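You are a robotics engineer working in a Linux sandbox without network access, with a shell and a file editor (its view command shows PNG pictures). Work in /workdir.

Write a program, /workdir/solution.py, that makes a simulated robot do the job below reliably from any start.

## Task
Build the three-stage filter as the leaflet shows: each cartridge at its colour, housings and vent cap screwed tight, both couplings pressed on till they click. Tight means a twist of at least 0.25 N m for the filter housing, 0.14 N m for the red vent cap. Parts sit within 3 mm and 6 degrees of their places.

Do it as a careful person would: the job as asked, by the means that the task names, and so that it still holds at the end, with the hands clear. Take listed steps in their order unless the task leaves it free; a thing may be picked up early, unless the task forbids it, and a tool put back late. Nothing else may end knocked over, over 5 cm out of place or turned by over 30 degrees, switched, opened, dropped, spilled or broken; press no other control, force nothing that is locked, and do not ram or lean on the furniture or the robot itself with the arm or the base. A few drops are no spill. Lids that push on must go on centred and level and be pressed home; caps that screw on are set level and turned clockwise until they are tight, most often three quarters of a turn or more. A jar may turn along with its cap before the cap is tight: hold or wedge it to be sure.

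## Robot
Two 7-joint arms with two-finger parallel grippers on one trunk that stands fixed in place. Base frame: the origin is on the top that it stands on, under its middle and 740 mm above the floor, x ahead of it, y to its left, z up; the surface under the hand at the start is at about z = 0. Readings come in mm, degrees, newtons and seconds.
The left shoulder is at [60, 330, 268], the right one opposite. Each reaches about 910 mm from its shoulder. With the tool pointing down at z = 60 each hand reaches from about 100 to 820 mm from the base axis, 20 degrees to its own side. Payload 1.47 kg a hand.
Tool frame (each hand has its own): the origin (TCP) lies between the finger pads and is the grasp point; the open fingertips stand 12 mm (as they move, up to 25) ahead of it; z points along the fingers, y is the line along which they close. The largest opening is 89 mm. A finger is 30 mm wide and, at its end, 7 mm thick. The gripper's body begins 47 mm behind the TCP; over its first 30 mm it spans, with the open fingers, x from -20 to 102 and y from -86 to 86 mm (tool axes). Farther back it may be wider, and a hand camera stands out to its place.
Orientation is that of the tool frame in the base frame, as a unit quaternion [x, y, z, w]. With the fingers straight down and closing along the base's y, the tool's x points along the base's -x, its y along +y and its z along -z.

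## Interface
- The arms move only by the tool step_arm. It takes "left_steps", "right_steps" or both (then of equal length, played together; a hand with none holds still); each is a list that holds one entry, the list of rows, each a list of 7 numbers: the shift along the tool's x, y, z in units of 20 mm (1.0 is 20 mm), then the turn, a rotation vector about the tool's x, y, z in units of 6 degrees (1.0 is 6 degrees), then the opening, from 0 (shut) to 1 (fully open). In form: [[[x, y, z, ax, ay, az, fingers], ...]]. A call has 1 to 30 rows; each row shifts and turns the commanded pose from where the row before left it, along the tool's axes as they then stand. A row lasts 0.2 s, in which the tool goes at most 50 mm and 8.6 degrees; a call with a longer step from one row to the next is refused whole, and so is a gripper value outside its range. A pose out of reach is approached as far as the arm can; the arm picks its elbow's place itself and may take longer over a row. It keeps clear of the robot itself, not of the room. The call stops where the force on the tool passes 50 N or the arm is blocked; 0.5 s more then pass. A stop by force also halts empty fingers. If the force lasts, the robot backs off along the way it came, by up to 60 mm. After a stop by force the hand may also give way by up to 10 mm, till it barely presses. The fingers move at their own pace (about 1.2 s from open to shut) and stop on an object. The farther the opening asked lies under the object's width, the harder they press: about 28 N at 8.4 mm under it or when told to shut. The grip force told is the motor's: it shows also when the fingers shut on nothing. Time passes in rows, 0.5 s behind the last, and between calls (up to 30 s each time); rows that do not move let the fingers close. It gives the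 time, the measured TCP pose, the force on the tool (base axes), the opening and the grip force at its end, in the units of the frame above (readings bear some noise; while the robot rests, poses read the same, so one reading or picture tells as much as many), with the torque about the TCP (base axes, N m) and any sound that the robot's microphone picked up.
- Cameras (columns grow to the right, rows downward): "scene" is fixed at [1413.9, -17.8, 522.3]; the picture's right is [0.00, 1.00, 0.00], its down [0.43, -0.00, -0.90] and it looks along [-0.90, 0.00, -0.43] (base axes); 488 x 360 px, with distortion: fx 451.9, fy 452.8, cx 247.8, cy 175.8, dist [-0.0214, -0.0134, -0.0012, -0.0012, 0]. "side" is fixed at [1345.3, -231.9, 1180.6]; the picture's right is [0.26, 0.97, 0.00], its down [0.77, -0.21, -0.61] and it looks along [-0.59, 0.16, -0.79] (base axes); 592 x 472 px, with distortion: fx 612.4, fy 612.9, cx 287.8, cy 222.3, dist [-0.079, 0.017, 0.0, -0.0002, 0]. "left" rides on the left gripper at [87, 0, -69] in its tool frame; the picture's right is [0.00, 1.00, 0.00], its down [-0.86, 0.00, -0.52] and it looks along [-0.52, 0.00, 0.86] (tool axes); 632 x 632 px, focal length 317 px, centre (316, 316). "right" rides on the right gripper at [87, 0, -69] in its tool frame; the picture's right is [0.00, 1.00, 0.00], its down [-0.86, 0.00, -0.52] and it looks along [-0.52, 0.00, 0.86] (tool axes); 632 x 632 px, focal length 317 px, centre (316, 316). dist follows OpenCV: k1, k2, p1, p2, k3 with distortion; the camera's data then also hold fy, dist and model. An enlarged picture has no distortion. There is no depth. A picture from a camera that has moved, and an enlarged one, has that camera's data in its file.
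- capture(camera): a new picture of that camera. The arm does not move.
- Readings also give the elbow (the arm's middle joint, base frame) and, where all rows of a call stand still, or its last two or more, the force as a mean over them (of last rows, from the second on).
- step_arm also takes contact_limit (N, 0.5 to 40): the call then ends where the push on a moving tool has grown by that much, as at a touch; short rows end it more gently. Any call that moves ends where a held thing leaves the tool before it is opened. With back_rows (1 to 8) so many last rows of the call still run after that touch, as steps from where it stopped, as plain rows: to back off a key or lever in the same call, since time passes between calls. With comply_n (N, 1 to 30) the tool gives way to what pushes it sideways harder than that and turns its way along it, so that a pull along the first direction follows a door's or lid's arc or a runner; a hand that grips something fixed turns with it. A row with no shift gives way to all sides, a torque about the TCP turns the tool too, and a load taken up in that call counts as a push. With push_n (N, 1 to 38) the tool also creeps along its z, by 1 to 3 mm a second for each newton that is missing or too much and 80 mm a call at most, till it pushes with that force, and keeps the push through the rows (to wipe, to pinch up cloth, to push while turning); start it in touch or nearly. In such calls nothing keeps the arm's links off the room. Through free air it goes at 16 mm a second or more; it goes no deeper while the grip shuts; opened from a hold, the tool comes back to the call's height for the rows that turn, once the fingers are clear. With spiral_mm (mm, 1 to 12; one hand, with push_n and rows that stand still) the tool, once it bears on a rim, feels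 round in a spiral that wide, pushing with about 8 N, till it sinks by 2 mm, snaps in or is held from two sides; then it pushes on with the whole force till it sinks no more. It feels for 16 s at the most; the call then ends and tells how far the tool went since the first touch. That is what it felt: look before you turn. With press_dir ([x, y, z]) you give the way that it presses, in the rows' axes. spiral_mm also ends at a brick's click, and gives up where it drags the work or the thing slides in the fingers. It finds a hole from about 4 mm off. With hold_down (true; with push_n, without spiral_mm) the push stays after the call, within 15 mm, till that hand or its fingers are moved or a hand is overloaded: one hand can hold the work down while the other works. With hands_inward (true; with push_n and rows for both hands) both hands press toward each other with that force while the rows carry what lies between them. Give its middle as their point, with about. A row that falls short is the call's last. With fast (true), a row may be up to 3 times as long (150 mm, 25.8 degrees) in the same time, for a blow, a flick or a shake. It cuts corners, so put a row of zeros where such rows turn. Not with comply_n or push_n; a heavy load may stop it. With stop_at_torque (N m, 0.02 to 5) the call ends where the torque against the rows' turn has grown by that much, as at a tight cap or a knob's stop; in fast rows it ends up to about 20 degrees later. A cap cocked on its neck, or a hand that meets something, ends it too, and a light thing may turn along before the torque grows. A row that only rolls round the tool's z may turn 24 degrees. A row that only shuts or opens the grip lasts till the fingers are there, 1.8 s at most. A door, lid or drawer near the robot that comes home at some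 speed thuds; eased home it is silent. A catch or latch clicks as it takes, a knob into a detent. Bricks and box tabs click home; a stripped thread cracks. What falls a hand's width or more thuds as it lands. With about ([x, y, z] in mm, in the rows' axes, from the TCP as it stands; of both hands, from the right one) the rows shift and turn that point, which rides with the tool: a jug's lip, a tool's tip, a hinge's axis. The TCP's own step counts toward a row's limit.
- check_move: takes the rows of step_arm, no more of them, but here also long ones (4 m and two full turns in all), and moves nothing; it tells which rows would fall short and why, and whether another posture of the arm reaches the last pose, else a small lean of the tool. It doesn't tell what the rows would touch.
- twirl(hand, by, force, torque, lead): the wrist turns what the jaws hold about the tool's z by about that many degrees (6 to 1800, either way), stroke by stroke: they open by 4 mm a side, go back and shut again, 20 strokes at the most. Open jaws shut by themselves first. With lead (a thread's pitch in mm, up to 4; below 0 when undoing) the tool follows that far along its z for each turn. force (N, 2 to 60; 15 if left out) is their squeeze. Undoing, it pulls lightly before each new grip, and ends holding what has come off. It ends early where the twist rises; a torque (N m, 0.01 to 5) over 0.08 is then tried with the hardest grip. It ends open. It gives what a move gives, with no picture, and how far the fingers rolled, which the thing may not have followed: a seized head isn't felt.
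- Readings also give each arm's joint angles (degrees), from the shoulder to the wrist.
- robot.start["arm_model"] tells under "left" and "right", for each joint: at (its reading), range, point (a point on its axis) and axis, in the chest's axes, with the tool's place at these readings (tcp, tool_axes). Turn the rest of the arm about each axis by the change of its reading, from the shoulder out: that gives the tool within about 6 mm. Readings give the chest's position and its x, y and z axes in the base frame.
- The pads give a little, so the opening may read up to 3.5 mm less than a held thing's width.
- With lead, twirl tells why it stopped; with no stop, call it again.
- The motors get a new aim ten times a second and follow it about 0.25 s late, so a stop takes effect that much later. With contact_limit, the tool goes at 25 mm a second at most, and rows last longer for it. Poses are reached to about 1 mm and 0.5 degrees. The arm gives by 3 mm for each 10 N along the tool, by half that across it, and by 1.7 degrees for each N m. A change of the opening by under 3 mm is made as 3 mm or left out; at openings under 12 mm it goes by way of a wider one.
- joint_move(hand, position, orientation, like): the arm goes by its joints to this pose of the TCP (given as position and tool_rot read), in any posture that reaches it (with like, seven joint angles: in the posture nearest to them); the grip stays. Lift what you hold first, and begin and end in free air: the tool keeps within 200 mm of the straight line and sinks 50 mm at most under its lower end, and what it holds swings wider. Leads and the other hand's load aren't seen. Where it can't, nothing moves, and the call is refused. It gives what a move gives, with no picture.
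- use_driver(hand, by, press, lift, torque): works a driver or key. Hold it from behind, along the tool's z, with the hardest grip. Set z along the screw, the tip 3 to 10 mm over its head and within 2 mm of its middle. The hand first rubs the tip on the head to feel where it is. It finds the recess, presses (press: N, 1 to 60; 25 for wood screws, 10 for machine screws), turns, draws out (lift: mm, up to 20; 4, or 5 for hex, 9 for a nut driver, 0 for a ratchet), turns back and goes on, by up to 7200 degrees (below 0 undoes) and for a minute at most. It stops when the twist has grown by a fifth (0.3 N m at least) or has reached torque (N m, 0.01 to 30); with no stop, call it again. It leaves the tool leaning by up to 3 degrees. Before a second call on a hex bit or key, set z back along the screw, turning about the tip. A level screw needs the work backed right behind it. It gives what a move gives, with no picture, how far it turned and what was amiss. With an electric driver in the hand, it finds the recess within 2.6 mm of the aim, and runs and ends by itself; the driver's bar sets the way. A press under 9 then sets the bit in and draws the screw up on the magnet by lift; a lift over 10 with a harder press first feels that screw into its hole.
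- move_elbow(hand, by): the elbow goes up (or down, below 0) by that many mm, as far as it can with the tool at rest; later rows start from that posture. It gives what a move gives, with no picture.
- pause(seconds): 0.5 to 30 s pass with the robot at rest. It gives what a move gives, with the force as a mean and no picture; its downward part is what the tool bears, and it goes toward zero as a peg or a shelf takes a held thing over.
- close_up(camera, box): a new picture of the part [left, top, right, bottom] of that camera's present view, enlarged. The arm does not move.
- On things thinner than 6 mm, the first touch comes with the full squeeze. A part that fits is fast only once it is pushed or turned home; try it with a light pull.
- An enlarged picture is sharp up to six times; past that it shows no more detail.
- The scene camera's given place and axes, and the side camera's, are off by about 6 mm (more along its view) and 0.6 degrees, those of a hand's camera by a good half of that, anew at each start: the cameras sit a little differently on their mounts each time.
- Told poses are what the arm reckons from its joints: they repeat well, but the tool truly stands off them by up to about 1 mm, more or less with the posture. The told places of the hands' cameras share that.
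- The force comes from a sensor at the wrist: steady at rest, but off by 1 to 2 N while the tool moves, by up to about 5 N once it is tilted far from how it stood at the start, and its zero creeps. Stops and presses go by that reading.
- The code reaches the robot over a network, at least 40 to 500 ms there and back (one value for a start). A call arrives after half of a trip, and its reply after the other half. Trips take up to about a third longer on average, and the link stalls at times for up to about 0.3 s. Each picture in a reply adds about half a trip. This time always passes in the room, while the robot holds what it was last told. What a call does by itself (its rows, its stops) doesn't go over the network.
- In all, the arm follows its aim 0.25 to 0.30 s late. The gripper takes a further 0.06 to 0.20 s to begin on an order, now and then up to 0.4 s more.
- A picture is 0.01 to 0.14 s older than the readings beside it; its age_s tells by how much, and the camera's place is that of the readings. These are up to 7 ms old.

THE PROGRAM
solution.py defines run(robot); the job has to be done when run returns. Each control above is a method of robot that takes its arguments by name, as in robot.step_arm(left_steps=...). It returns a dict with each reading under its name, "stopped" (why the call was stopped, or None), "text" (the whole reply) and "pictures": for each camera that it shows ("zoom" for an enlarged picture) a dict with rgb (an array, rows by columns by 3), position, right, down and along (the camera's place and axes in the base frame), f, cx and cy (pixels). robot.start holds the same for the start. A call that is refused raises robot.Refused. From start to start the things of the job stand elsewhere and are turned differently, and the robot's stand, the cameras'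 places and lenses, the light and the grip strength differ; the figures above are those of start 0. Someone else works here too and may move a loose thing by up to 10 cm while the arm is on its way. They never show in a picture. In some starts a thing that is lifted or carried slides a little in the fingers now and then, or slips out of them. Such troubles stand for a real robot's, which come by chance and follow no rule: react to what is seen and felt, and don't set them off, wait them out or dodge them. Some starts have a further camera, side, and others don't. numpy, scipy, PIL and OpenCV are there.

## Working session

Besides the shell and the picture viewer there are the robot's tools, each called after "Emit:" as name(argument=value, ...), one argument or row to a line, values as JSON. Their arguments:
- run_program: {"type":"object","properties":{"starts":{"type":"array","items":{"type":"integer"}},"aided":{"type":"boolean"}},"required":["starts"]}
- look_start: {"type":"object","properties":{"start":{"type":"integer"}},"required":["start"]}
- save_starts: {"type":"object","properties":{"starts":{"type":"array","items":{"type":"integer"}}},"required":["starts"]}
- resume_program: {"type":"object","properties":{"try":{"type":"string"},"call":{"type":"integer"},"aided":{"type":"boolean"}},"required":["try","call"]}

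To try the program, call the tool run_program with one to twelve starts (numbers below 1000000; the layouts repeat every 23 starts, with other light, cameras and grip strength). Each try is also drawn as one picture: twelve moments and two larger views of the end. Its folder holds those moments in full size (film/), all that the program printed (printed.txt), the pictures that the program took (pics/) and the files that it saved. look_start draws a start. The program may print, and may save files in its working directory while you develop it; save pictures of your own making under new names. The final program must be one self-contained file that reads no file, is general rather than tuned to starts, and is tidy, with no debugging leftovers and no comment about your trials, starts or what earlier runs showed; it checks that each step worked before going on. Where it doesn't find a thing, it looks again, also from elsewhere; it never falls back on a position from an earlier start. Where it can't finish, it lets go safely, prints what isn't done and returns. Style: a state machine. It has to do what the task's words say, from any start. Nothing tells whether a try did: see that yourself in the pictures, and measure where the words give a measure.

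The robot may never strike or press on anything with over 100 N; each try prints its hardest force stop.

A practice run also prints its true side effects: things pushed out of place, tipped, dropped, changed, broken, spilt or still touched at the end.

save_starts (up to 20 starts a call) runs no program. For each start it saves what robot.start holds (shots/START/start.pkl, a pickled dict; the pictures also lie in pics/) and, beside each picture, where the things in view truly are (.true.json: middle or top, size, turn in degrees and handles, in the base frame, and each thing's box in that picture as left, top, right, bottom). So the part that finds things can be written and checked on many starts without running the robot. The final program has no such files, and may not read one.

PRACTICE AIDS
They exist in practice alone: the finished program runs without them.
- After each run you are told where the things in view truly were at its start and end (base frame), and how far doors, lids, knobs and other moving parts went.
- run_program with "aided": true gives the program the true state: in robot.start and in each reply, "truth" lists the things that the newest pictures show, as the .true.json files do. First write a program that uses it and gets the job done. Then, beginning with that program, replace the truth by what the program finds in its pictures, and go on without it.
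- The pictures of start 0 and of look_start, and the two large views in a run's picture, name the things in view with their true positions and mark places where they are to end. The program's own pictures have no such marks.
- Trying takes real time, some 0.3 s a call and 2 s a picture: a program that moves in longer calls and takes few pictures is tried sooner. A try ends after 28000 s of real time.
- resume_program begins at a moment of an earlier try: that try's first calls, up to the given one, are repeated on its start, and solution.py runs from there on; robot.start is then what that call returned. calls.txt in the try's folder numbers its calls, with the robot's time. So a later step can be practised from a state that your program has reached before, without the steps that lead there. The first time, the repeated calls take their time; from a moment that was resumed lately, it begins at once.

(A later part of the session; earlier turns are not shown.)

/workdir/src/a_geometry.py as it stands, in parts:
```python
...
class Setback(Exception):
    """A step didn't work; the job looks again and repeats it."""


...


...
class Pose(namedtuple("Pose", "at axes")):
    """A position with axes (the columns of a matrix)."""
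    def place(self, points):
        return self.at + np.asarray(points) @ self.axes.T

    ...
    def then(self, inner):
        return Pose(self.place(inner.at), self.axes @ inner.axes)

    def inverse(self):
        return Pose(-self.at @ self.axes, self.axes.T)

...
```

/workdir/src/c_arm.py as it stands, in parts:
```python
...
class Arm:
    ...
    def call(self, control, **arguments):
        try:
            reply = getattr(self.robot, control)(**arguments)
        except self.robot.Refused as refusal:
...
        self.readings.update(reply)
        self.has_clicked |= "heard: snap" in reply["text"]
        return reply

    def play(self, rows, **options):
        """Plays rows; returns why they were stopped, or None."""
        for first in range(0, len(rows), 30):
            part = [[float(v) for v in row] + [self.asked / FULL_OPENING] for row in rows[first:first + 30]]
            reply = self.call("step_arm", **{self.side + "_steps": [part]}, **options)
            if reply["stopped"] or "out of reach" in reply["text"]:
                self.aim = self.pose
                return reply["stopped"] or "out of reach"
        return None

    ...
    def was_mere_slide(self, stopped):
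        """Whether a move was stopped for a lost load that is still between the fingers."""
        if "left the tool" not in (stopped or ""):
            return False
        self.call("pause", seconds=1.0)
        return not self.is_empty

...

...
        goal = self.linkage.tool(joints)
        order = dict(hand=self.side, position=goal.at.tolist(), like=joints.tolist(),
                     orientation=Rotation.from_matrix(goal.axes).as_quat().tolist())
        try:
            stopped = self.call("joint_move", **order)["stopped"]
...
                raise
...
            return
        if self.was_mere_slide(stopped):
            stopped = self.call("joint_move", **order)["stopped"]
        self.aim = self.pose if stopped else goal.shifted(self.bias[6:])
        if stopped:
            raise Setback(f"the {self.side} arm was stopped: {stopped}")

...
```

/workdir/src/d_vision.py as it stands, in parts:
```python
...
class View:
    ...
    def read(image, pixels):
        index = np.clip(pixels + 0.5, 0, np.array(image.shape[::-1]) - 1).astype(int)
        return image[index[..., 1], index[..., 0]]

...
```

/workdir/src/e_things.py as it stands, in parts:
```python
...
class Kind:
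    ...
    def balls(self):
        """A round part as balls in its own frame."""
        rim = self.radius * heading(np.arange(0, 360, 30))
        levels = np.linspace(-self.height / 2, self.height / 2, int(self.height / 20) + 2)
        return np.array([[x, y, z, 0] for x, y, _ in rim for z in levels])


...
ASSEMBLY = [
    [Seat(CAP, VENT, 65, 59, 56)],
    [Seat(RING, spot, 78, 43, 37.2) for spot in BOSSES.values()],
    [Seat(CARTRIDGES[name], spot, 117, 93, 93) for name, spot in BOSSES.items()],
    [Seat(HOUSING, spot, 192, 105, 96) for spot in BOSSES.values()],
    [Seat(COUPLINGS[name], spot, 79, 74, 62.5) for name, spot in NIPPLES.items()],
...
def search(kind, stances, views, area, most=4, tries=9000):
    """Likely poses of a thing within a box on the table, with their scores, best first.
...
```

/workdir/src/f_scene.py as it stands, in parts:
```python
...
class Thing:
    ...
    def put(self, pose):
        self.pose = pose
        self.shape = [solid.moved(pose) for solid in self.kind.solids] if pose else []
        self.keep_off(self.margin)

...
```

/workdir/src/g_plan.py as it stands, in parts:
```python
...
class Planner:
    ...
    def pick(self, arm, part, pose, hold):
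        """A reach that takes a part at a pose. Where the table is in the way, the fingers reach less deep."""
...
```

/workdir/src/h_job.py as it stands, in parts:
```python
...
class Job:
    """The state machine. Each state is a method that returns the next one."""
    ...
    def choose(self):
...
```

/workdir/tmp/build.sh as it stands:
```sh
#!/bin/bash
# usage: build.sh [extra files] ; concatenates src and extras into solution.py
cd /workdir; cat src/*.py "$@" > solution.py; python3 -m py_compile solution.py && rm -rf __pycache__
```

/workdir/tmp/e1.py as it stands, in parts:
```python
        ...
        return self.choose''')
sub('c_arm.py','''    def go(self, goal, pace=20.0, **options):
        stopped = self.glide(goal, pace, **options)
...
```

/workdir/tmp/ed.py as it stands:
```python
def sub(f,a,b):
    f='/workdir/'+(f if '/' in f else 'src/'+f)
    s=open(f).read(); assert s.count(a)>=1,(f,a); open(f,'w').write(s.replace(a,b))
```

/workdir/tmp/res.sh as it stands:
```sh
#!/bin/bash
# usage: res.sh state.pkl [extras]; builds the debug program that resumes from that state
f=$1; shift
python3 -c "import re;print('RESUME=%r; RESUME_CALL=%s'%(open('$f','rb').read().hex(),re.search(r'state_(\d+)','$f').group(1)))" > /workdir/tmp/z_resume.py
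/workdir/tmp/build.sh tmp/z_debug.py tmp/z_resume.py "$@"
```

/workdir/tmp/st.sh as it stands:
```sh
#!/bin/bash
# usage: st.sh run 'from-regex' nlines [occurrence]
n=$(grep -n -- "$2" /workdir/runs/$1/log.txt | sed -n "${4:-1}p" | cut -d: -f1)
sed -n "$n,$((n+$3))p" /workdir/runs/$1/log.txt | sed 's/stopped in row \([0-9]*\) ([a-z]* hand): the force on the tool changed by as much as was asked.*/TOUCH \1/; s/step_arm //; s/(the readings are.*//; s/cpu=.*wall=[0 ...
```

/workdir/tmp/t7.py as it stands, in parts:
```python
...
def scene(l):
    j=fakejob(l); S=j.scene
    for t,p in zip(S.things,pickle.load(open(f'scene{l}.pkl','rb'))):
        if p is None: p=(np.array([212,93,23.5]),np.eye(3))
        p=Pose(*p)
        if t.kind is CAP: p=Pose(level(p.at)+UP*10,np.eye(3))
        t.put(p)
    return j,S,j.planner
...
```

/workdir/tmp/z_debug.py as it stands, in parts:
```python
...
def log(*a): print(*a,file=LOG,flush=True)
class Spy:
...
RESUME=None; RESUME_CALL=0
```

Emit:
resume_program(
  try="040_start28",
  call=672,
  aided=true,
)

```text
start 28: the program ran to its end; ended at 1821 s after 54 calls; force stops 0; side effects: tri outlet is still touched; picture: runs/041_start28/film.png
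truly, at the start (base frame, mm): red seal ring middle [443.0, -125.0, 21.0], turned -7.0 degrees; white sediment cartridge middle [105.0, -130.0, 42.0], turned -20.0 degrees; red seal ring middle [528.0, -135.0, 21.0], turned -7.0 degrees; black carbon cartridge middle [353.0, -221.0, 42.0], turned 29.0 degrees; red seal ring middle [612.0, -145.0, 21.0], turned -7.0 degrees; orange ceramic cartridge middle [170.0, -238.0, 42.0], turned -85.0 degrees; filter housing middle [804.0, 76.0, 29.0], turned -170.0 degrees; filter housing middle [803.0, -53.0, 29.0], turned 113.0 degrees; filter housing middle [773.0, -190.0, 29.0], turned -78.0 degrees; blue hose coupling middle [190.0, -93.0, 13.0], turned -129.0 degrees; green hose coupling middle [285.0, -128.0, 13.0], turned -88.0 degrees; red vent cap middle [563.0, -276.0, 10.0], turned 7.0 degrees; filter leaflet middle [397.0, 146.0, 133.0], turned 5.0 degrees; seal board middle [528.0, -135.0, 11.0], turned -7.0 degrees
truly, at the end (base frame, mm): red seal ring middle [590.0, -10.0, 37.0], turned 157.0 degrees; white sediment cartridge middle [409.0, -10.0, 93.0], turned -47.0 degrees; red seal ring middle [500.0, -10.0, 37.0], turned 175.0 degrees; black carbon cartridge middle [500.0, -11.0, 93.0], turned 30.0 degrees; red seal ring middle [411.0, -10.0, 37.0], turned 140.0 degrees; orange ceramic cartridge middle [590.0, -10.0, 93.0], turned -159.0 degrees; filter housing middle [590.0, -10.0, 96.0], turned -79.0 degrees; filter housing middle [500.0, -10.0, 96.0], turned -55.0 degrees; filter housing middle [410.0, -10.0, 96.0], turned -101.0 degrees; blue hose coupling middle [300.0, -22.0, 63.0], turned -150.0 degrees; green hose coupling middle [582.0, -181.0, 220.0], turned 136.0 degrees; red vent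 cap middle [657.0, 10.0, 56.0], turned -62.0 degrees; seal board middle [529.0, -134.0, 11.0], turned -7.0 degrees; filter leaflet middle [397.0, 146.0, 133.0], turned 5.0 degrees
left [-19.2 -24.8  -0.1  64.9  -0.7  90.1   0.4] [363.8 439.  766.8] [ 0.7  0.3 -0.6]
right [  34.9    8.3  -30.   111.2 -141.9  -24.6  126.4] [ 581.5 -178.   239.3] [ 0.6  0.3 -0.7]
l 0 -12 ok 2; l 0 12 ok 1; l 1 -12 ok 1; l 1 12 ok 2; l 2 -12 ok 0; l 2 12 ok 1; l 3 -12 ok 1; l 3 12 ok 0; l 4 -12 ok 1; l 4 12 ok 0; l 5 -12 ok 1; l 5 12 ok 1; l 6 -12 ok 1; l 6 12 ok 2; 
r 0 -12 ok 6; r 0 12 ok 2; r 1 -12 ok 3; r 2 -12 ok 2; r 2 12 ok 2; r 3 -12 ok 3; r 4 -12 ok 0; r 4 12 ok 5; r 5 -12 ok 3; r 5 12 ok 1; r 6 -12 ok 3; r 6 12 ok 3;
```

```bash
cd /workdir && cat > tmp/e4.py <<'EOF'
import sys; sys.path.insert(0,'tmp')
from ed import sub
sub('a_geometry.py','''    """A step didn't work; the job looks again and repeats it."""
''','''    """A step didn't work; the job looks again and repeats it."""


class Refusal(Setback):
    """The robot wouldn't take a call."""
''')
sub('c_arm.py','raise Setback(f"{control} was refused: {refusal}")','raise Refusal(f"{control} was refused: {refusal}")')
sub('c_arm.py','''    def swing(self, joints):
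        goal''','''    def swing(self, joints, splits=3):
        """Goes by the joints to a posture close by; in two halves if the whole is refused."""
        goal''')
sub('c_arm.py','''        stopped = self.call("joint_move", **order)["stopped"]
        if self.was_mere_slide(stopped):''','''        try:
            stopped = self.call("joint_move", **order)["stopped"]
        except Refusal:
            if not splits:
                raise
            for half in ((self.joints + joints) / 2, joints):
                self.swing(half, splits - 1)
            return
        if self.was_mere_slide(stopped):''')
EOF
python3 tmp/e4.py; cat > tmp/z_exp.py <<'EOF'
def run(robot):
    j=Job(Spy(robot)); DBG['job']=j
    S=pickle.loads(bytes.fromhex(RESUME)); seats=[x for st in ASSEMBLY for x in st]
    for t,(p,k,h,i) in zip(j.scene.things,S['things']): t.put(p and Pose(*p)); t.seat=None if k is None else seats[k]; t.is_home=h; t.is_inspected=i
    for a,m in zip(j.arms,S['mounts']): a.bias[:len(m)]=m; a.asked=a.opening
    j.is_calibrated=True; j.choose(); j.arm=a=j.arms[1]; a.asked=0
    j.in_hand=j.transfer.pick.poses[-1].inverse().then(j.part.pose)
    b=j.part.kind.balls(); a.load=np.c_[j.in_hand.place(b[:,:3]),b[:,3]]
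    j.raise_arms=j.set_on_seat; j.run()
EOF
tmp/res.sh runs/040_start28/state_655.pkl tmp/z_exp.py
```

```text
(no output)
```

Emit:
resume_program(
  try="040_start28",
  call=672,
  aided=true,
)

```text
start 28: the program ran to its end; ended at 1833 s after 70 calls; force stops 0; side effects: none; picture: runs/042_start28/film.png
truly, at the start (base frame, mm): red seal ring middle [443.0, -125.0, 21.0], turned -7.0 degrees; white sediment cartridge middle [105.0, -130.0, 42.0], turned -20.0 degrees; red seal ring middle [528.0, -135.0, 21.0], turned -7.0 degrees; black carbon cartridge middle [353.0, -221.0, 42.0], turned 29.0 degrees; red seal ring middle [612.0, -145.0, 21.0], turned -7.0 degrees; orange ceramic cartridge middle [170.0, -238.0, 42.0], turned -85.0 degrees; filter housing middle [804.0, 76.0, 29.0], turned -170.0 degrees; filter housing middle [803.0, -53.0, 29.0], turned 113.0 degrees; filter housing middle [773.0, -190.0, 29.0], turned -78.0 degrees; blue hose coupling middle [190.0, -93.0, 13.0], turned -129.0 degrees; green hose coupling middle [285.0, -128.0, 13.0], turned -88.0 degrees; red vent cap middle [563.0, -276.0, 10.0], turned 7.0 degrees; filter leaflet middle [397.0, 146.0, 133.0], turned 5.0 degrees; seal board middle [528.0, -135.0, 11.0], turned -7.0 degrees
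truly, at the end (base frame, mm): red seal ring middle [590.0, -10.0, 37.0], turned 157.0 degrees; white sediment cartridge middle [409.0, -10.0, 93.0], turned -47.0 degrees; red seal ring middle [500.0, -10.0, 37.0], turned 175.0 degrees; black carbon cartridge middle [500.0, -11.0, 93.0], turned 30.0 degrees; red seal ring middle [411.0, -10.0, 37.0], turned 140.0 degrees; orange ceramic cartridge middle [590.0, -10.0, 93.0], turned -159.0 degrees; filter housing middle [590.0, -10.0, 96.0], turned -79.0 degrees; filter housing middle [500.0, -10.0, 96.0], turned -55.0 degrees; filter housing middle [410.0, -10.0, 96.0], turned -101.0 degrees; blue hose coupling middle [300.0, -22.0, 63.0], turned -150.0 degrees; green hose coupling middle [700.0, -22.0, 63.0], turned -105.0 degrees; red vent cap middle [657.0, 10.0, 56.0], turned -62.0 degrees
```

```bash
cd /workdir; r=$(ls runs | tail -1); echo $r; tmp/st.sh $r '^set_on_seat' 75 | cut -c1-230
```

```text
042_start28
set_on_seat call 657 t=1752  green coupling
  REFUSED joint_move right [ 29.5  16.2 -21.8 106.  -89.4  -7.5 112.3] [ 698.6 -122.8  295.1] L [-19.2, -24.8, -0.1, 64.9, -0.7, 90.1, 0.4] R [34.9, 8.3, -30.0, 111.2, -1
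    #658 joint_move right [  32.   12.  -26.  109. -116.  -16.  119.] [ 642. -131.  271.]
    #659 joint_move right [ 29.  16. -22. 106. -89.  -8. 112.] [ 699. -123.  295.]
  REFUSED joint_move right [ 24.1  24.2 -13.7 100.7 -36.8   9.6  98.2] [ 760.2 -166.3  263.1] L [-19.2, -24.8, -0.2, 64.9, -0.6, 90.1, 0.4] R [28.2, 16.2, -20.4, 105.4, -
    #660 joint_move right [ 26.  20. -17. 103. -64.   1. 106.] [ 741. -141.  295.]
    #661 joint_move right [ 24.  24. -14. 101. -37.  10.  98.] [ 760. -166.  263.]
    #662 joint_move right [19. 32. -6. 95. 16. 27. 84.] [ 734. -156.  154.]
    #663 joint_move right [13. 40.  3. 90. 68. 44. 70.] [695. -40. 118.]
  001_set_on_seat green coupling sc=0.37>0.37 at [699.8 -21.2 118.8] tilt 0.1 moved [0. 0. 0.] 0.0 err [-0.2  0.8 -0.2] ttilt 1
    #666 right [694.1 -41.5 107.9] F [ 0.5  0.4 -0.6] o 24.9  
    #667 right [694.3 -40.5  82.6] F [ 0.6  0.3 -0.9] o 24.9  
    #668 right [694.8 -40.4  72.8] F [0.7 0.3 0. ] o 24.9 TOUCH 11
    #669 right [694.7 -40.4  72.6] F [ 0.5  0.2 -0.5] o 34.8  
    #670 right [694.4 -40.7 117.6] F [ 0.3  0.4 -0.5] o 34.8  
press_coupling call 670 t=1772  green coupling
    #671 joint_move right [15. 39.  4. 62. 33. 60. 51.] [727. -11. 294.]
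    #672 joint_move right [17. 39.  5. 34. -1. 78. 31.] [734. -87. 469.]
    #673 joint_move right [25. 63.  1. 35. -1. 82. 26.] [700. -22. 140.]
    #674 right [699.1 -21.7 140.8] F [ 0.6  0.7 -0.3] o 38.1  
    #675 right [699.6 -22.9 140.9] F [ 0.3  0.6 -0.7] o 38.1  
    #676 right [699.1 -22.6  89.6] F [ 0.4  0.  -0.6] o 38.1  
    #677 right [699.1 -22.8  81.6] F [ 0.5  0.4 -0.2] o 38.1  
    #678 right [699.1 -21.9  82.1] F [0.4 2.5 0.2] o 24.0  
    #679 right [699.1 -21.9  82. ] F [-0.2  1.6  1.5] o 24.0  
    #680 right [699.2 -21.7  81. ] F [-1.4  0.8  3.8] o 24.0  
    #681 right [699.3 -21.7  80.5] F [-2.4  0.5  5.5] o 24.0  
    #682 right [699.1 -21.9  80.4] F [-0.4  1.   5.9] o 24.0  
    #683 right [699.1 -21.9  80. ] F [-0.9  0.8  7.1] o 24.0  
    #684 right [699.  -22.   79.7] F [-1.7  0.3  8.4] o 24.0  
    #685 right [699.  -21.9  75.9] F [0.6 1.8 4.7] o 24.0  
    #686 right [698.9 -21.8  75.9] F [0.7 0.9 7.1] o 24.0  
    #687 right [698.9 -21.8  75.8] F [0.  0.5 8.5] o 24.0  
    #688 right [698.9 -21.8  75.7] F [-0.7  0.2  9.5] o 24.0  
    #689 right [699.3 -21.6  75. ] F [-2.  -0.9 11.8] o 24.0  
    #690 right [699.3 -21.6  74.8] F [-3.1 -1.2 13.4] o 24.0  
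    #691 right [699.2 -21.7  74.8] F [4.2 2.  5.9] o 24.0  
    #692 right [699.3 -21.6  74.8] F [2.5 1.6 4.3] o 24.0  
    #693 right [699.3 -21.6  74.8] F [4.1 2.3 1.8] o 24.0  
    #694 right [699.3 -21.6  74.7] F [ 0.3  0.8 -0.3] o 38.5  
    #695 right [699.7 -23.5  93.5] F [ 0.4  0.6 -0.4] o 38.5  
    #696 right [699.6 -23.2  93.7] F [ 0.2  0.7 -0.3] o 38.5  
    #697 right [699.6 -23.1  93.8] F [0.6 0.9 0. ] o 20.5  
    #698 right [699.6 -23.1  93.8] F [-0.6  0.   2.8] o 20.5  
    #699 right [699.6 -23.1  93.8] F [-1.3 -0.1  4. ] o 20.5  
    #700 right [699.7 -23.1  93.8] F [-2.8 -0.6  6.6] o 20.5  
    #701 right [699.5 -23.2  93.7] F [-0.9 -0.6  7.1] o 20.5  
    #702 right [699.4 -23.2  93.7] F [-1.9 -1.2  9.4] o 20.5  
    #703 right [699.3 -23.3  93.7] F [-0.6  0.1 10.2] o 20.5  
    #704 right [699.3 -23.3  93.7] F [-1.9 -0.6 12.8] o 20.5  
    #705 right [699.3 -23.3  93.7] F [-2.6 -0.7 13.7] o 20.5  
    #706 right [699.2 -23.4  93.5] F [-2.2 -0.4 15. ] o 20.5  
    #707 right [699.2 -23.4  93.2] F [-2.9 -0.8 16.2] o 20.5  
    #708 right [698.8 -23.3  93.3] F [-1.3 -0.4 16.8] o 20.5  
    #709 right [698.7 -23.3  93.1] F [-1.5 -0.4 17.7] o 20.5  
    #710 right [698.6 -23.4  92.6] F [-2.6 -0.9 20.3] o 20.5  
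    #711 right [698.5 -23.5  92.4] F [-1.9 -0.2 21.4] o 20.5  
    #712 right [698.8 -22.8  88.8] F [ 2.3  1.6 17.3] o 20.5  heard: snap 
    #713 right [698.9 -22.8  88.8] F [ 3.9  3.1 10.9] o 20.5  
    #714 right [698.9 -22.8  88.8] F [7.  4.5 5.8] o 20.5  
    #715 right [699.2 -22.7  88.7] F [3.3 2.8 4.9] o 20.5  
    #716 right [699.2 -22.7  88.7] F [4.1 3.1 2.7] o 20.5  
    #717 right [699.4 -23.   88.5] F [3.3 2.1 2. ] o 20.5  
    #718 right [699.3 -23.   88.4] F [ 0.4  0.4 -0.4] o 38.5  
    #719 right [694.8 -24.6 180.1] F [ 0.4  0.8 -0.4] o 38.5  
choose call 719 t=1826  
withdraw call 719 t=1826  green coupling
    #720 joint_move left [  0. -25.   0.  65.   0.  90.   0.] [382. 330. 768.]
    #721 joint_move right [ 14.  36.  17.  37. -16.  92.  80.] [ 683. -113.  439.]
    #722 joint_move right [ 7.  6.  9. 51. -8. 91. 40.] [ 571. -230.  644.]
    #723 joint_move right [  0. -25.   0.  65.   0.  90.   0.] [ 382. -330.  768.]
finish call 723 t=1832  green coupling
```

```bash
cd /workdir && cat > tmp/dg.py <<'EOF'
import sys,re,glob,collections,numpy as np
for d in sorted(glob.glob(f'/workdir/runs/{sys.argv[1]}_*')):
    try: L=open(d+'/log.txt').read().splitlines()
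    except FileNotFoundError: continue
    st=collections.Counter(); notes=[]; state=''; part=''; touches=0; un=[]; plans=[]
    def flush():
        if state=='set_on_seat' and touches>1: notes.append(f'{touches} touches {part}')
    for l in L:
        m=re.match(r'([a-z_]+) call (\d+) t=(\d+) cpu=(\d+) wall=(\d+) ?(.*)',l)
        if m: flush(); state,call,t,cpu,wall,part=m.groups(); st[state]+=1; touches=0; continue
        if 'changed by as much' in l and not l.startswith('SET'): touches+=1
        if l.startswith('SETBACK'): notes.append(f'@{call} {state}: {l[8:75]}')
        if 'REFUSED' in l: st['refused']+=1
        if ' OFF ' in l:
            v=np.abs(np.array(re.findall(r'-?\d+\.\d*',l.split(' OFF ')[1]),float)).max()
            if v>12: notes.append(f'@{call} joints off {v:.0f}')
        if 'missing [' in l and not l.endswith('[]'): notes.append(l[l.index('missing'):])
        m=re.search(r'uneven ([\d.]+)',l)
        if m: un.append(float(m.group(1)))
        m=re.match(r'  plan (\w+) ?\w* (left|right) slant (\d+) stop (\S+)',l)
        if m: plans.append(m.group(1)[:2]+m.group(2)[0].upper()+m.group(3)+('' if m.group(4)=='None' else '*'))
        m=re.search(r'F \[\s*(\S+)\s+(\S+)\s+(\S+?)\s*\]',l)
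        if m and state not in('press_coupling',):
            f=np.linalg.norm([float(x) for x in m.groups()])
            if f>9: notes.append(f'{l.split()[0]} {state} F{f:.0f}')
        m=re.match(r'  (\d+)_(\w+) (.*?) (?:ok=(\w+) )?sc=(?:([\d.]+)>)?(-?[\d.]+) at (\[.*?\]) tilt ([\d.]+) moved (\[.*?\]) ([\d.]+)(?: err (\[.*?\]) ttilt (\d+))?',l)
        if m:
            n,s,name,ok,s0,sc,at,tilt,mv,rot,err,tt=m.groups(); V=lambda x:np.array(x.strip('[]').split(),float)
            why=[]
            if float(sc)<(0.3 if ok else 0.15): why.append(f'sc {sc}')
            if s0 and (np.abs(V(mv)).max()>0 or float(rot)>0): why.append(f'slide {s0}>{sc} {mv} {rot}')
            if err and (np.linalg.norm(V(err)[:2])>2.2 or abs(V(err)[2])>3.2): why.append(f'err {err}')
            if err and abs(float(tilt)-float(tt))>5 and 'ring' not in name: why.append(f'tilt {tilt} vs {tt}')
            if why: notes.append(f'{n}_{s} {name[:7]} '+' '.join(why))
    u=[x for x in un if 0.045<x<0.13]
    print(d[14:],f't={t} cpu={cpu} wall={wall}',' '.join(plans),{k:st[k] for k in('survey','press_ring','screw_tight','press_coupling','roll_closer','put_back','refused') if st[k]},u or '','END' if L[-1].startswith('END') else 'CUT')
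    seen=collections.Counter()
    for n in notes:
        k=re.sub(r'[@#]\d+','',n); seen[k]+=1
        if seen[k]<=1: print('    ',n)
EOF
python3 tmp/dg.py 040
```

```text
040_start23 t=2036 cpu=201 wall=3180 veR15 whL0 blL0 orL0 hoR90 hoR75 hoR75 hoL105* hoR45 blR50 grR50 {'survey': 1, 'press_ring': 1, 'screw_tight': 4, 'press_coupling': 2}  END
     040_fetch housing sc -0.00 err [74.4 35.1 -0.5]
     @422 fetch: the housing isn't where it was
     046_set_on_seat housing slide 0.31>0.35 [0.  0.  2.3] 0.0 err [ 2.5 -0.7  1.6]
     057_set_on_seat blue co slide 0.18>0.29 [-0.8  0.5  0. ] 3.2
040_start25 t=2117 cpu=185 wall=3365 veL0 veL0 whL45 blL0 orL15 hoR45 hoL60 hoL60 blL90* blL50 {'survey': 1, 'screw_tight': 4, 'press_coupling': 5}  END
     @69 fetch: the fingers didn't get the vent cap
     4 touches vent cap
     029_set_on_seat white c slide 0.34>0.45 [ 1.4 -0.8  0.8] 0.0
     2 touches white cartridge
     4 touches black cartridge
     3 touches orange cartridge
     054_fetch blue co err [ 2.   1.3 -0.5]
     055_set_on_seat blue co slide 0.17>0.18 [ 0.  -0.   3.6] 0.0
     5 touches blue coupling
     056_check blue co tilt 6.6 vs 1
     057_check blue co err [0.5 0.  4. ]
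     @691 press_coupling: the left hand was stopped: stopped in row 1 (left hand): the force 
040_start27 t=639 cpu=104 wall=1452 veR15 veR15 {'survey': 1, 'press_ring': 1, 'screw_tight': 1}  CUT
     @92 set_on_seat: the right arm was stopped: stopped (right hand): the held thing lef
040_start28 t=1840 cpu=191 wall=3059 veR15 whL0 blL0 orL0 hoR45 hoR90 hoR60 blL50 grR50 {'survey': 1, 'press_ring': 1, 'screw_tight': 4, 'press_coupling': 1, 'put_back': 5}  END
     4 touches vent cap
     @269 inspect: joint_move was refused: it found no way there; nothing moved
     030_check white c sc 0.11
     053_set_on_seat blue co slide 0.13>0.18 [ 0.  -0.   3.1] 0.0
     054_check blue co err [-0.5  0.1 -3.4]
     @670 set_on_seat: joint_move was refused: it found no way there; nothing moved
     @672 set_aside: joint_move was refused: it found no way there; nothing moved
040_start29 t=1768 cpu=187 wall=2986 veR15 whL0 blL0 orL0 hoR90 hoR90 hoL45 hoR120* hoR45 {'survey': 1, 'screw_tight': 3, 'put_back': 5}  END
     2 touches vent cap
     4 touches black cartridge
     @404 fetch: the fingers didn't get the housing
     041_set_on_seat housing slide 0.33>0.39 [0.  0.  1.4] 0.0
     047_set_aside housing slide 0.35>0.43 [-0.   0.9  0. ] 0.0
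     @567 set_on_seat: joint_move was refused: it found no way there; nothing moved
     @570 set_aside: joint_move was refused: it found no way there; nothing moved
040_start30 t=2449 cpu=196 wall=3527 veR15 whL0 blL0 orL0 hoR90 hoR45 hoL45 blL50 grR20 grR50 {'survey': 2, 'press_ring': 5, 'screw_tight': 4, 'press_coupling': 3}  END
     061_check blue co tilt 7.0 vs 0
     065_check green c sc 0.26 err [-80.9 246.5  49.5] tilt 0.0 vs 90
     066_check green c sc 0.23 err [-80.9 246.5  49.5] tilt 0.0 vs 90
     @780 check: the green coupling isn't on its seat
040_start31 t=105 cpu=31 wall=164  {'survey': 1}  CUT
040_start32 t=44 cpu=24 wall=113  {'survey': 1}  CUT
```

```bash
cd /workdir && awk '/^(press_ring|set_ring)/{p=1} /^(tip_ring|inspect)/{p=0} p' runs/040_start30/log.txt | grep -v 'o 8[89]\|^choose' | sed 's/stopped in row \([0-9]*\) ([a-z]* hand): the force on the tool changed by as much as was asked.*/TOUCH \1/; s/step_arm //; s/cpu=.*wall=[0-9]*//' | cut -c1-140 | head -70
```

```text
set_ring call 145 t=426  seal ring
  007_set_ring seal ring ok=True sc=0.71 at [367.3 -80.3 115.7] tilt 13.4 moved [-1.   0.7 -0.2] 1.7 err [-1.7 -0.3  0.7] ttilt 13
  008_set_ring seal ring ok=True sc=0.79 at [358.9  39.1 151.4] tilt 0.3 moved [-0.3 -1.3  0.4] 0.4 err [-0.1  0.1  0.4] ttilt 0
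    #152 right [332.9  55.7 111.4] F [-0.3 -0.3  0.3] o 11.3  
    #153 right [332.3  56.1  97.1] F [-0.1 -0.5  0.5] o 11.3  
    #154 right [332.4  56.   99.6] F [-0.4 -0.1  0.4] o 11.3  
    #155 right [331.2  57.4  76.9] F [ 0.4 -0.3  0.8] o 11.3  
    #156 right [331.1  56.8  72.1] F [ 0.2 -0.4  0.9] o 11.3 TOUCH 8
    #157 right [331.1  56.8  72.1] F [ 0.1 -0.4  0.7] o 15.9  
    #158 right [331.5  57.3 166.9] F [ 0.  -0.2  0.3] o 15.9  
check call 158 t=457  seal ring
  009_check seal ring ok=True sc=0.85 at [359.3  39.8  45. ] tilt 14.2 moved [ 0.2 -0.3  7.8] 14.2 err [-0.7 -0.2  1. ] ttilt 15
  010_check seal ring ok=True sc=0.84 at [358.9  40.1  45.9] tilt 14.8 moved [-0.2 -0.1  8.7] 14.8 err [-1.1  0.1  1.9] ttilt 15
press_ring call 167 t=474  seal ring
    #170 right [358.8  39.9 132.2] F [ 0.  -0.8  0.1] o 49.9  
    #171 right [358.8  39.9 132.2] F [-0.1 -0.8 -0.2] o 49.9  
    #172 right [358.7  40.   87.2] F [-0.1 -1.1  0.4] o 49.9  
    #173 right [358.2  40.   79.6] F [ 0.2 -0.7  0.2] o 49.9  
    #174 right [359.9  40.4  70.1] F [ 2.8 -1.7  1.4] o 50.5 TOUCH 18
    #175 right [358.2  39.9 164.5] F [ 0.  -1.  -0.4] o 49.9  
check call 175 t=496  seal ring
  011_check seal ring ok=True sc=0.81 at [358.7  40.2  44.1] tilt 11.6 moved [-0.4  0.1  6.9] 11.6 err [-1.3  0.2  1.1] ttilt 11
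  012_check seal ring ok=True sc=0.84 at [359.   39.8  45. ] tilt 11.5 moved [-0.2 -0.3  7.8] 11.5 err [-1.  -0.2  2. ] ttilt 11
press_ring call 186 t=518  seal ring
    #190 right [358.7  40.6 132.4] F [-0.1 -1.   0.2] o 49.9  
    #191 right [358.7  40.6 132.4] F [ 0.3 -0.9  0.2] o 49.9  
    #192 right [358.4  39.8  87.6] F [ 0.2 -0.5 -0.1] o 49.9  
    #193 right [358.9  40.1  79.7] F [-0.1 -1.2  0. ] o 49.9  
    #194 right [358.6  40.3  61.4] F [-0.5 -1.   2.2] o 49.9  
    #195 right [358.2  40.  156.4] F [ 0.2 -0.7 -0.1] o 49.9  
check call 195 t=542  seal ring
  013_check seal ring ok=True sc=0.74 at [359.3  39.6  37.7] tilt 0.8 moved [ 0.2 -0.6  0.5] 0.8 err [-0.7  0.6  0.7] ttilt 0
set_ring call 226 t=610  seal ring
  016_set_ring seal ring ok=True sc=0.77 at [437.  -91.  115.2] tilt 15.8 moved [-1.9  0.  -0.5] 2.3 err [-1.   1.   1.2] ttilt 16
  017_set_ring seal ring ok=True sc=0.76 at [448.4  39.9 150.2] tilt 0.2 moved [-0.4 -0.2 -0.2] 0.2 err [-0.6  0.9  0.2] ttilt 0
    #232 right [475.1  23.8 112.1] F [ 0.4 -1.2 -0.6] o 11.6  
    #233 right [475.5  23.1  97.8] F [ 0.2 -1.5 -0.6] o 11.6  
    #234 right [475.5  23.5 100.2] F [ 0.6 -1.2 -0.6] o 11.6  
    #235 right [477.2  21.7  77. ] F [ 0.6 -1.  -0.5] o 11.6  
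    #236 right [477.5  21.8  72.1] F [ 0.3 -1.  -0.2] o 11.6 TOUCH 9
    #237 right [477.6  21.8  72. ] F [ 0.7 -1.1 -0.7] o 15.7  
    #238 right [476.9  22.2 167.2] F [ 0.5 -1.3 -1. ] o 15.7  
check call 238 t=638  seal ring
  018_check seal ring ok=True sc=0.84 at [449.4  40.2  45. ] tilt 16.6 moved [0.2 0.3 7.8] 16.6 err [-0.6  1.2 -0. ] ttilt 17
  019_check seal ring ok=True sc=0.86 at [449.4  39.2  46.3] tilt 17.0 moved [ 0.3 -0.8  9.1] 17.0 err [-0.6  0.2  1.3] ttilt 17
press_ring call 249 t=662  seal ring
    #252 right [449.2  40.2 131.7] F [-0.1 -0.9  0.2] o 49.6  
    #253 right [449.2  40.2 131.7] F [ 0.  -0.9  0.3] o 49.6  
    #254 right [448.3  40.1  87.4] F [ 0.2 -1.   0.3] o 49.6  
    #255 right [448.2  40.2  79.2] F [ 0.3 -1.2 -0.1] o 49.6  
    #256 right [447.7  40.6  71.4] F [-1.5 -0.3  1.8] o 49.9 TOUCH 15
    #257 right [448.6  40.  166. ] F [ 0.4 -1.  -0.1] o 49.6  
check call 257 t=682  seal ring
  020_check seal ring ok=True sc=0.78 at [449.8  39.2  44.9] tilt 14.0 moved [ 0.6 -0.8  7.7] 14.0 err [-0.2 -0.8 -0.1] ttilt 14
  021_check seal ring ok=True sc=0.85 at [449.4  39.7  46.2] tilt 13.9 moved [ 0.2 -0.3  9. ] 13.9 err [-0.6 -0.3  1.2] ttilt 14
press_ring call 266 t=789  seal ring
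    #269 right [449.   39.8 131.9] F [ 0.2 -0.2 -0.1] o 49.6  
    #270 right [449.   39.8 131.9] F [ 0.4 -0.5 -0.1] o 49.6  
    #271 right [448.   40.1  87.6] F [ 0.4 -0.3 -0.3] o 49.6  
    #272 right [448.7  40.1  79.8] F [ 0.4 -0.5  0.2] o 49.6  
    #273 right [448.4  41.   71.2] F [0.3 1.1 1.7] o 49.9 TOUCH 18
    #274 right [448.5  40.3 165.6] F [ 0.3 -0.6 -0.2] o 49.6  
check call 274 t=810  seal ring
  022_check seal ring ok=True sc=0.85 at [449.5  40.1  43.6] tilt 13.2 moved [0.4 0.1 6.4] 13.2 err [-0.5  0.1 -0.4] ttilt 13
  023_check seal ring ok=True sc=0.87 at [449.2  39.8  44.2] tilt 13.1 moved [ 0.1 -0.2  7. ] 13.1 err [-0.8 -0.2  0.2] ttilt 13
press_ring call 285 t=833  seal ring
    #287 left [449.3  39.6 132.2] F [-0.1 -0.4 -0.2] o 49.6  
    #288 left [449.3  39.6 132.2] F [-0.1 -0.4 -0.1] o 49.6  
    #289 left [449.8  39.4  86.9] F [-0.2 -0.5 -0.3] o 49.6  
    #290 left [449.8  39.3  79.3] F [-0.2 -0.4 -0.2] o 49.6  
```

```bash
cd /workdir && grep -A1 '^calibrate' runs/040_start25/log.txt | cut -c1-200; for i in 1 3 4; do tmp/st.sh 040_start25 '^set_on_seat' 16 $i | awk '/^(screw|check|choose)/{exit} 1' | cut -c1-150; done; tmp/st.sh 040_start27 '^fetch ' 24 | cut -c1-200
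```

```text
calibrate call 30 t=41 cpu=24 wall=110 
  manifold [500.2  10.1   0. ] 179.91 [[1.87, -0.38, -11.46, -0.11, -0.21, 0.12, -1.14, 0.58, -0.32], [3.17, -2.11, -0.79, 0.38, -0.15, -0.43, 1.14, -0.58, -0.78]] missing []
set_on_seat call 103 t=231  vent cap
  005_set_on_seat vent cap sc=0.65>0.65 at [342.7  -8.1 104.8] tilt 0.2 moved [0. 0. 0.] 0.0 err [-1.3  0.9  0.8] ttilt 0
    #107 left [344.6 -10.4 119.4] F [ 0.   0.2 -0.1] o 24.0  
    #108 left [344.3  -9.8  93.1] F [ 0.   0.1 -0.2] o 24.0  
    #109 left [344.7 -10.4  88.4] F [0.  0.1 0.1] o 24.0 TOUCH 7
    #110 left [344.6 -10.2  91.4] F [ 0.5 -0.3 -0.1] o 24.0  
    #111 left [346.1 -10.   92.3] F [ 0.1 -0.2 -0.4] o 24.0  
    #112 left [346.3 -10.2  89.1] F [ 0.3 -0.1  0.2] o 24.0 TOUCH 6
    #113 left [345.9 -10.1  92. ] F [ 0.  -0.2 -0.3] o 24.0  
    #114 left [345.3  -9.4  93. ] F [ 0.2 -0.1 -0.2] o 24.0  
    #115 left [345.4  -9.1  88.8] F [-0.4  0.1  0.1] o 24.0 TOUCH 7
    #116 left [345.3  -9.   91.9] F [ 0.2 -0.2 -0.5] o 24.0  
    #117 left [344.   -9.4  92.7] F [ 0.1 -0.2 -0.3] o 24.0  
    #118 left [343.4  -9.2  83.3] F [-0.7 -0.4  0. ] o 24.0 TOUCH 10
    #119 left [344.1  -8.7  83.2] F [ 0.2 -0.1 -0.1] o 34.3  
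    #120 left [343.9  -8.3 129.7] F [-0.1 -0.1 -0.1] o 34.3  
set_on_seat call 320 t=816  black cartridge
  032_set_on_seat black cartridge sc=0.38>0.38 at [499.   10.5 156.8] tilt 0.0 moved [0. 0. 0.] 0.0 err [-1.   0.5 -0.2] ttilt 0
    #324 left [500.8   9.3 186. ] F [ 0.1  0.3 -0.6] o 34.3  
    #325 left [500.9   8.9 160.7] F [ 0.   0.5 -0.6] o 34.3  
    #326 left [501.    9.3 152. ] F [-0.6  0.6 -0.5] o 34.3 TOUCH 10
    #327 left [501.2   9.1 156.1] F [ 0.2  0.2 -0.5] o 34.3  
    #328 left [502.7   9.3 156.4] F [ 0.2  0.5 -0.5] o 34.3  
    #329 left [502.3   9.1 153.3] F [-0.7  0.7  0.2] o 34.3 TOUCH 5
    #330 left [502.2   9.3 156.3] F [ 0.   0.4 -0.7] o 34.3  
    #331 left [502.4  10.9 157.7] F [ 0.2  0.  -0.5] o 34.3  
    #332 left [501.4  10.1 152.8] F [ 0.2  0.2 -0.5] o 34.3 TOUCH 7
    #333 left [502.   10.4 156. ] F [ 0.1  0.1 -0.4] o 34.3  
    #334 left [500.6  10.3 156.9] F [ 0.1  0.2 -0.7] o 34.3  
    #335 left [501.   10.2 132.3] F [0.3 0.1 0.5] o 34.3 TOUCH 23
    #336 left [500.9  10.2 132.2] F [0.3 0.3 0. ] o 44.0  
    #337 left [500.9  10.4 197.1] F [ 0.2  0.1 -0.1] o 44.0  
set_on_seat call 351 t=877  orange cartridge
  035_set_on_seat orange cartridge sc=0.34>0.34 at [409.2  10.9 156.6] tilt 0.1 moved [0. 0. 0.] 0.0 err [-0.8  1.9 -0.4] ttilt 0
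    #357 left [410.8   6.5 185. ] F [ 0.3  0.3 -1. ] o 34.3  
    #358 left [411.    6.4 158.9] F [ 0.3  0.3 -0.8] o 34.3  
    #359 left [410.7   6.6 151.1] F [-0.5  1.1 -0.4] o 34.3 TOUCH 9
    #360 left [411.1   6.5 154.5] F [ 0.3  0.2 -0.9] o 34.3  
    #361 left [412.4   7.  156. ] F [ 0.2  0.6 -1.2] o 34.3  
    #362 left [411.6   5.8 154.5] F [ 0.3  0.3 -0.8] o 34.3  
    #363 left [411.3   6.  151.9] F [-0.2  1.   0.3] o 34.3 TOUCH 5
    #364 left [411.6   6.1 155. ] F [ 0.2  0.4 -1.2] o 34.3  
    #365 left [412.2   7.1 156.8] F [ 0.3  0.3 -1.2] o 34.3  
    #366 left [411.    7.6 155.3] F [ 0.2  0.6 -1. ] o 34.3  
    #367 left [410.7   7.2 130.7] F [0.2 0.5 0.4] o 34.3 TOUCH 24
    #368 left [410.7   7.2 130.7] F [0.3 0.4 0. ] o 44.0  
    #369 left [410.4   7.5 195. ] F [ 0.3  0.3 -0.4] o 44.0  
fetch call 79 t=168  vent cap
    #84 right [ 720.7 -124.3  127.4] F [-0.3  0.2  0. ] o 40.3  
  002_fetch vent cap ok=True sc=0.81 at [ 726.5 -124.4   10. ] tilt 0.0 moved [0.5 0.1 0. ] 0.0 err [0.5 0.6 0. ] ttilt 0
    #87 right [ 720.8 -124.4  127.9] F [-0.2 -0.1  0.3] o 40.3  
    #88 right [ 719.7 -124.4   40.1] F [0.  0.  0.2] o 40.3  
    #89 right [ 720.9 -123.8   40.9] F [-0.1  0.1  0. ] o 40.3  
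    #90 right [ 721.2 -123.9   33.1] F [-0.1  0.1  0. ] o 40.3  
    #91 right [ 721.2 -123.9   33.4] F [0.  0.3 0.3] o 25.0  
    #92 right [ 720.4 -123.7  128.4] F [ 0.1 -0.1 -0.2] o 25.0  
set_on_seat call 92 t=199  vent cap
    #93 joint_move right [699.2 -73.5 128.3] F [-0.6  3.6 -0.3] o 0.0 stopped (right hand): the held thing left the tool; the commanded pose is now the measured one heard
SETBACK the right arm was stopped: stopped (right hand): the held thing left the tool; the commanded pose is now the measured one
recover call 94 t=203  vent cap
    #95 right [701.7 -79.4 128.4] F [-0.2  0.1  0.1] o 9.9  
    #96 right [701.9 -79.2 223.4] F [0.1 0.  0.1] o 9.9  
choose call 96 t=208  
inspect call 96 t=208  vent cap
    #98 right [602.4 -96.4 231. ] F [-0.3  0.   0.2] o 89.0  
  003_inspect vent cap ok=True sc=0.76 at [715.  -94.7  10. ] tilt 0.0 moved [-0.  0.  0.] 0.0 err [-0.   1.3  0. ] ttilt 0
choose call 106 t=225  
  plan vent cap right slant 15 stop None 2s
fetch call 106 t=225  vent cap
    #111 right [712.2 -99.4 128.2] F [-0.3 -0.1  0.2] o 40.3  
  004_fetch vent cap ok=True sc=0.80 at [715.2 -94.7  10. ] tilt 0.0 moved [0.2 0.  0. ] 0.0 err [0.2 1.3 0. ] ttilt 0
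    #114 right [711.3 -99.2 128.4] F [ 0.  -0.3  0.1] o 40.3  
```

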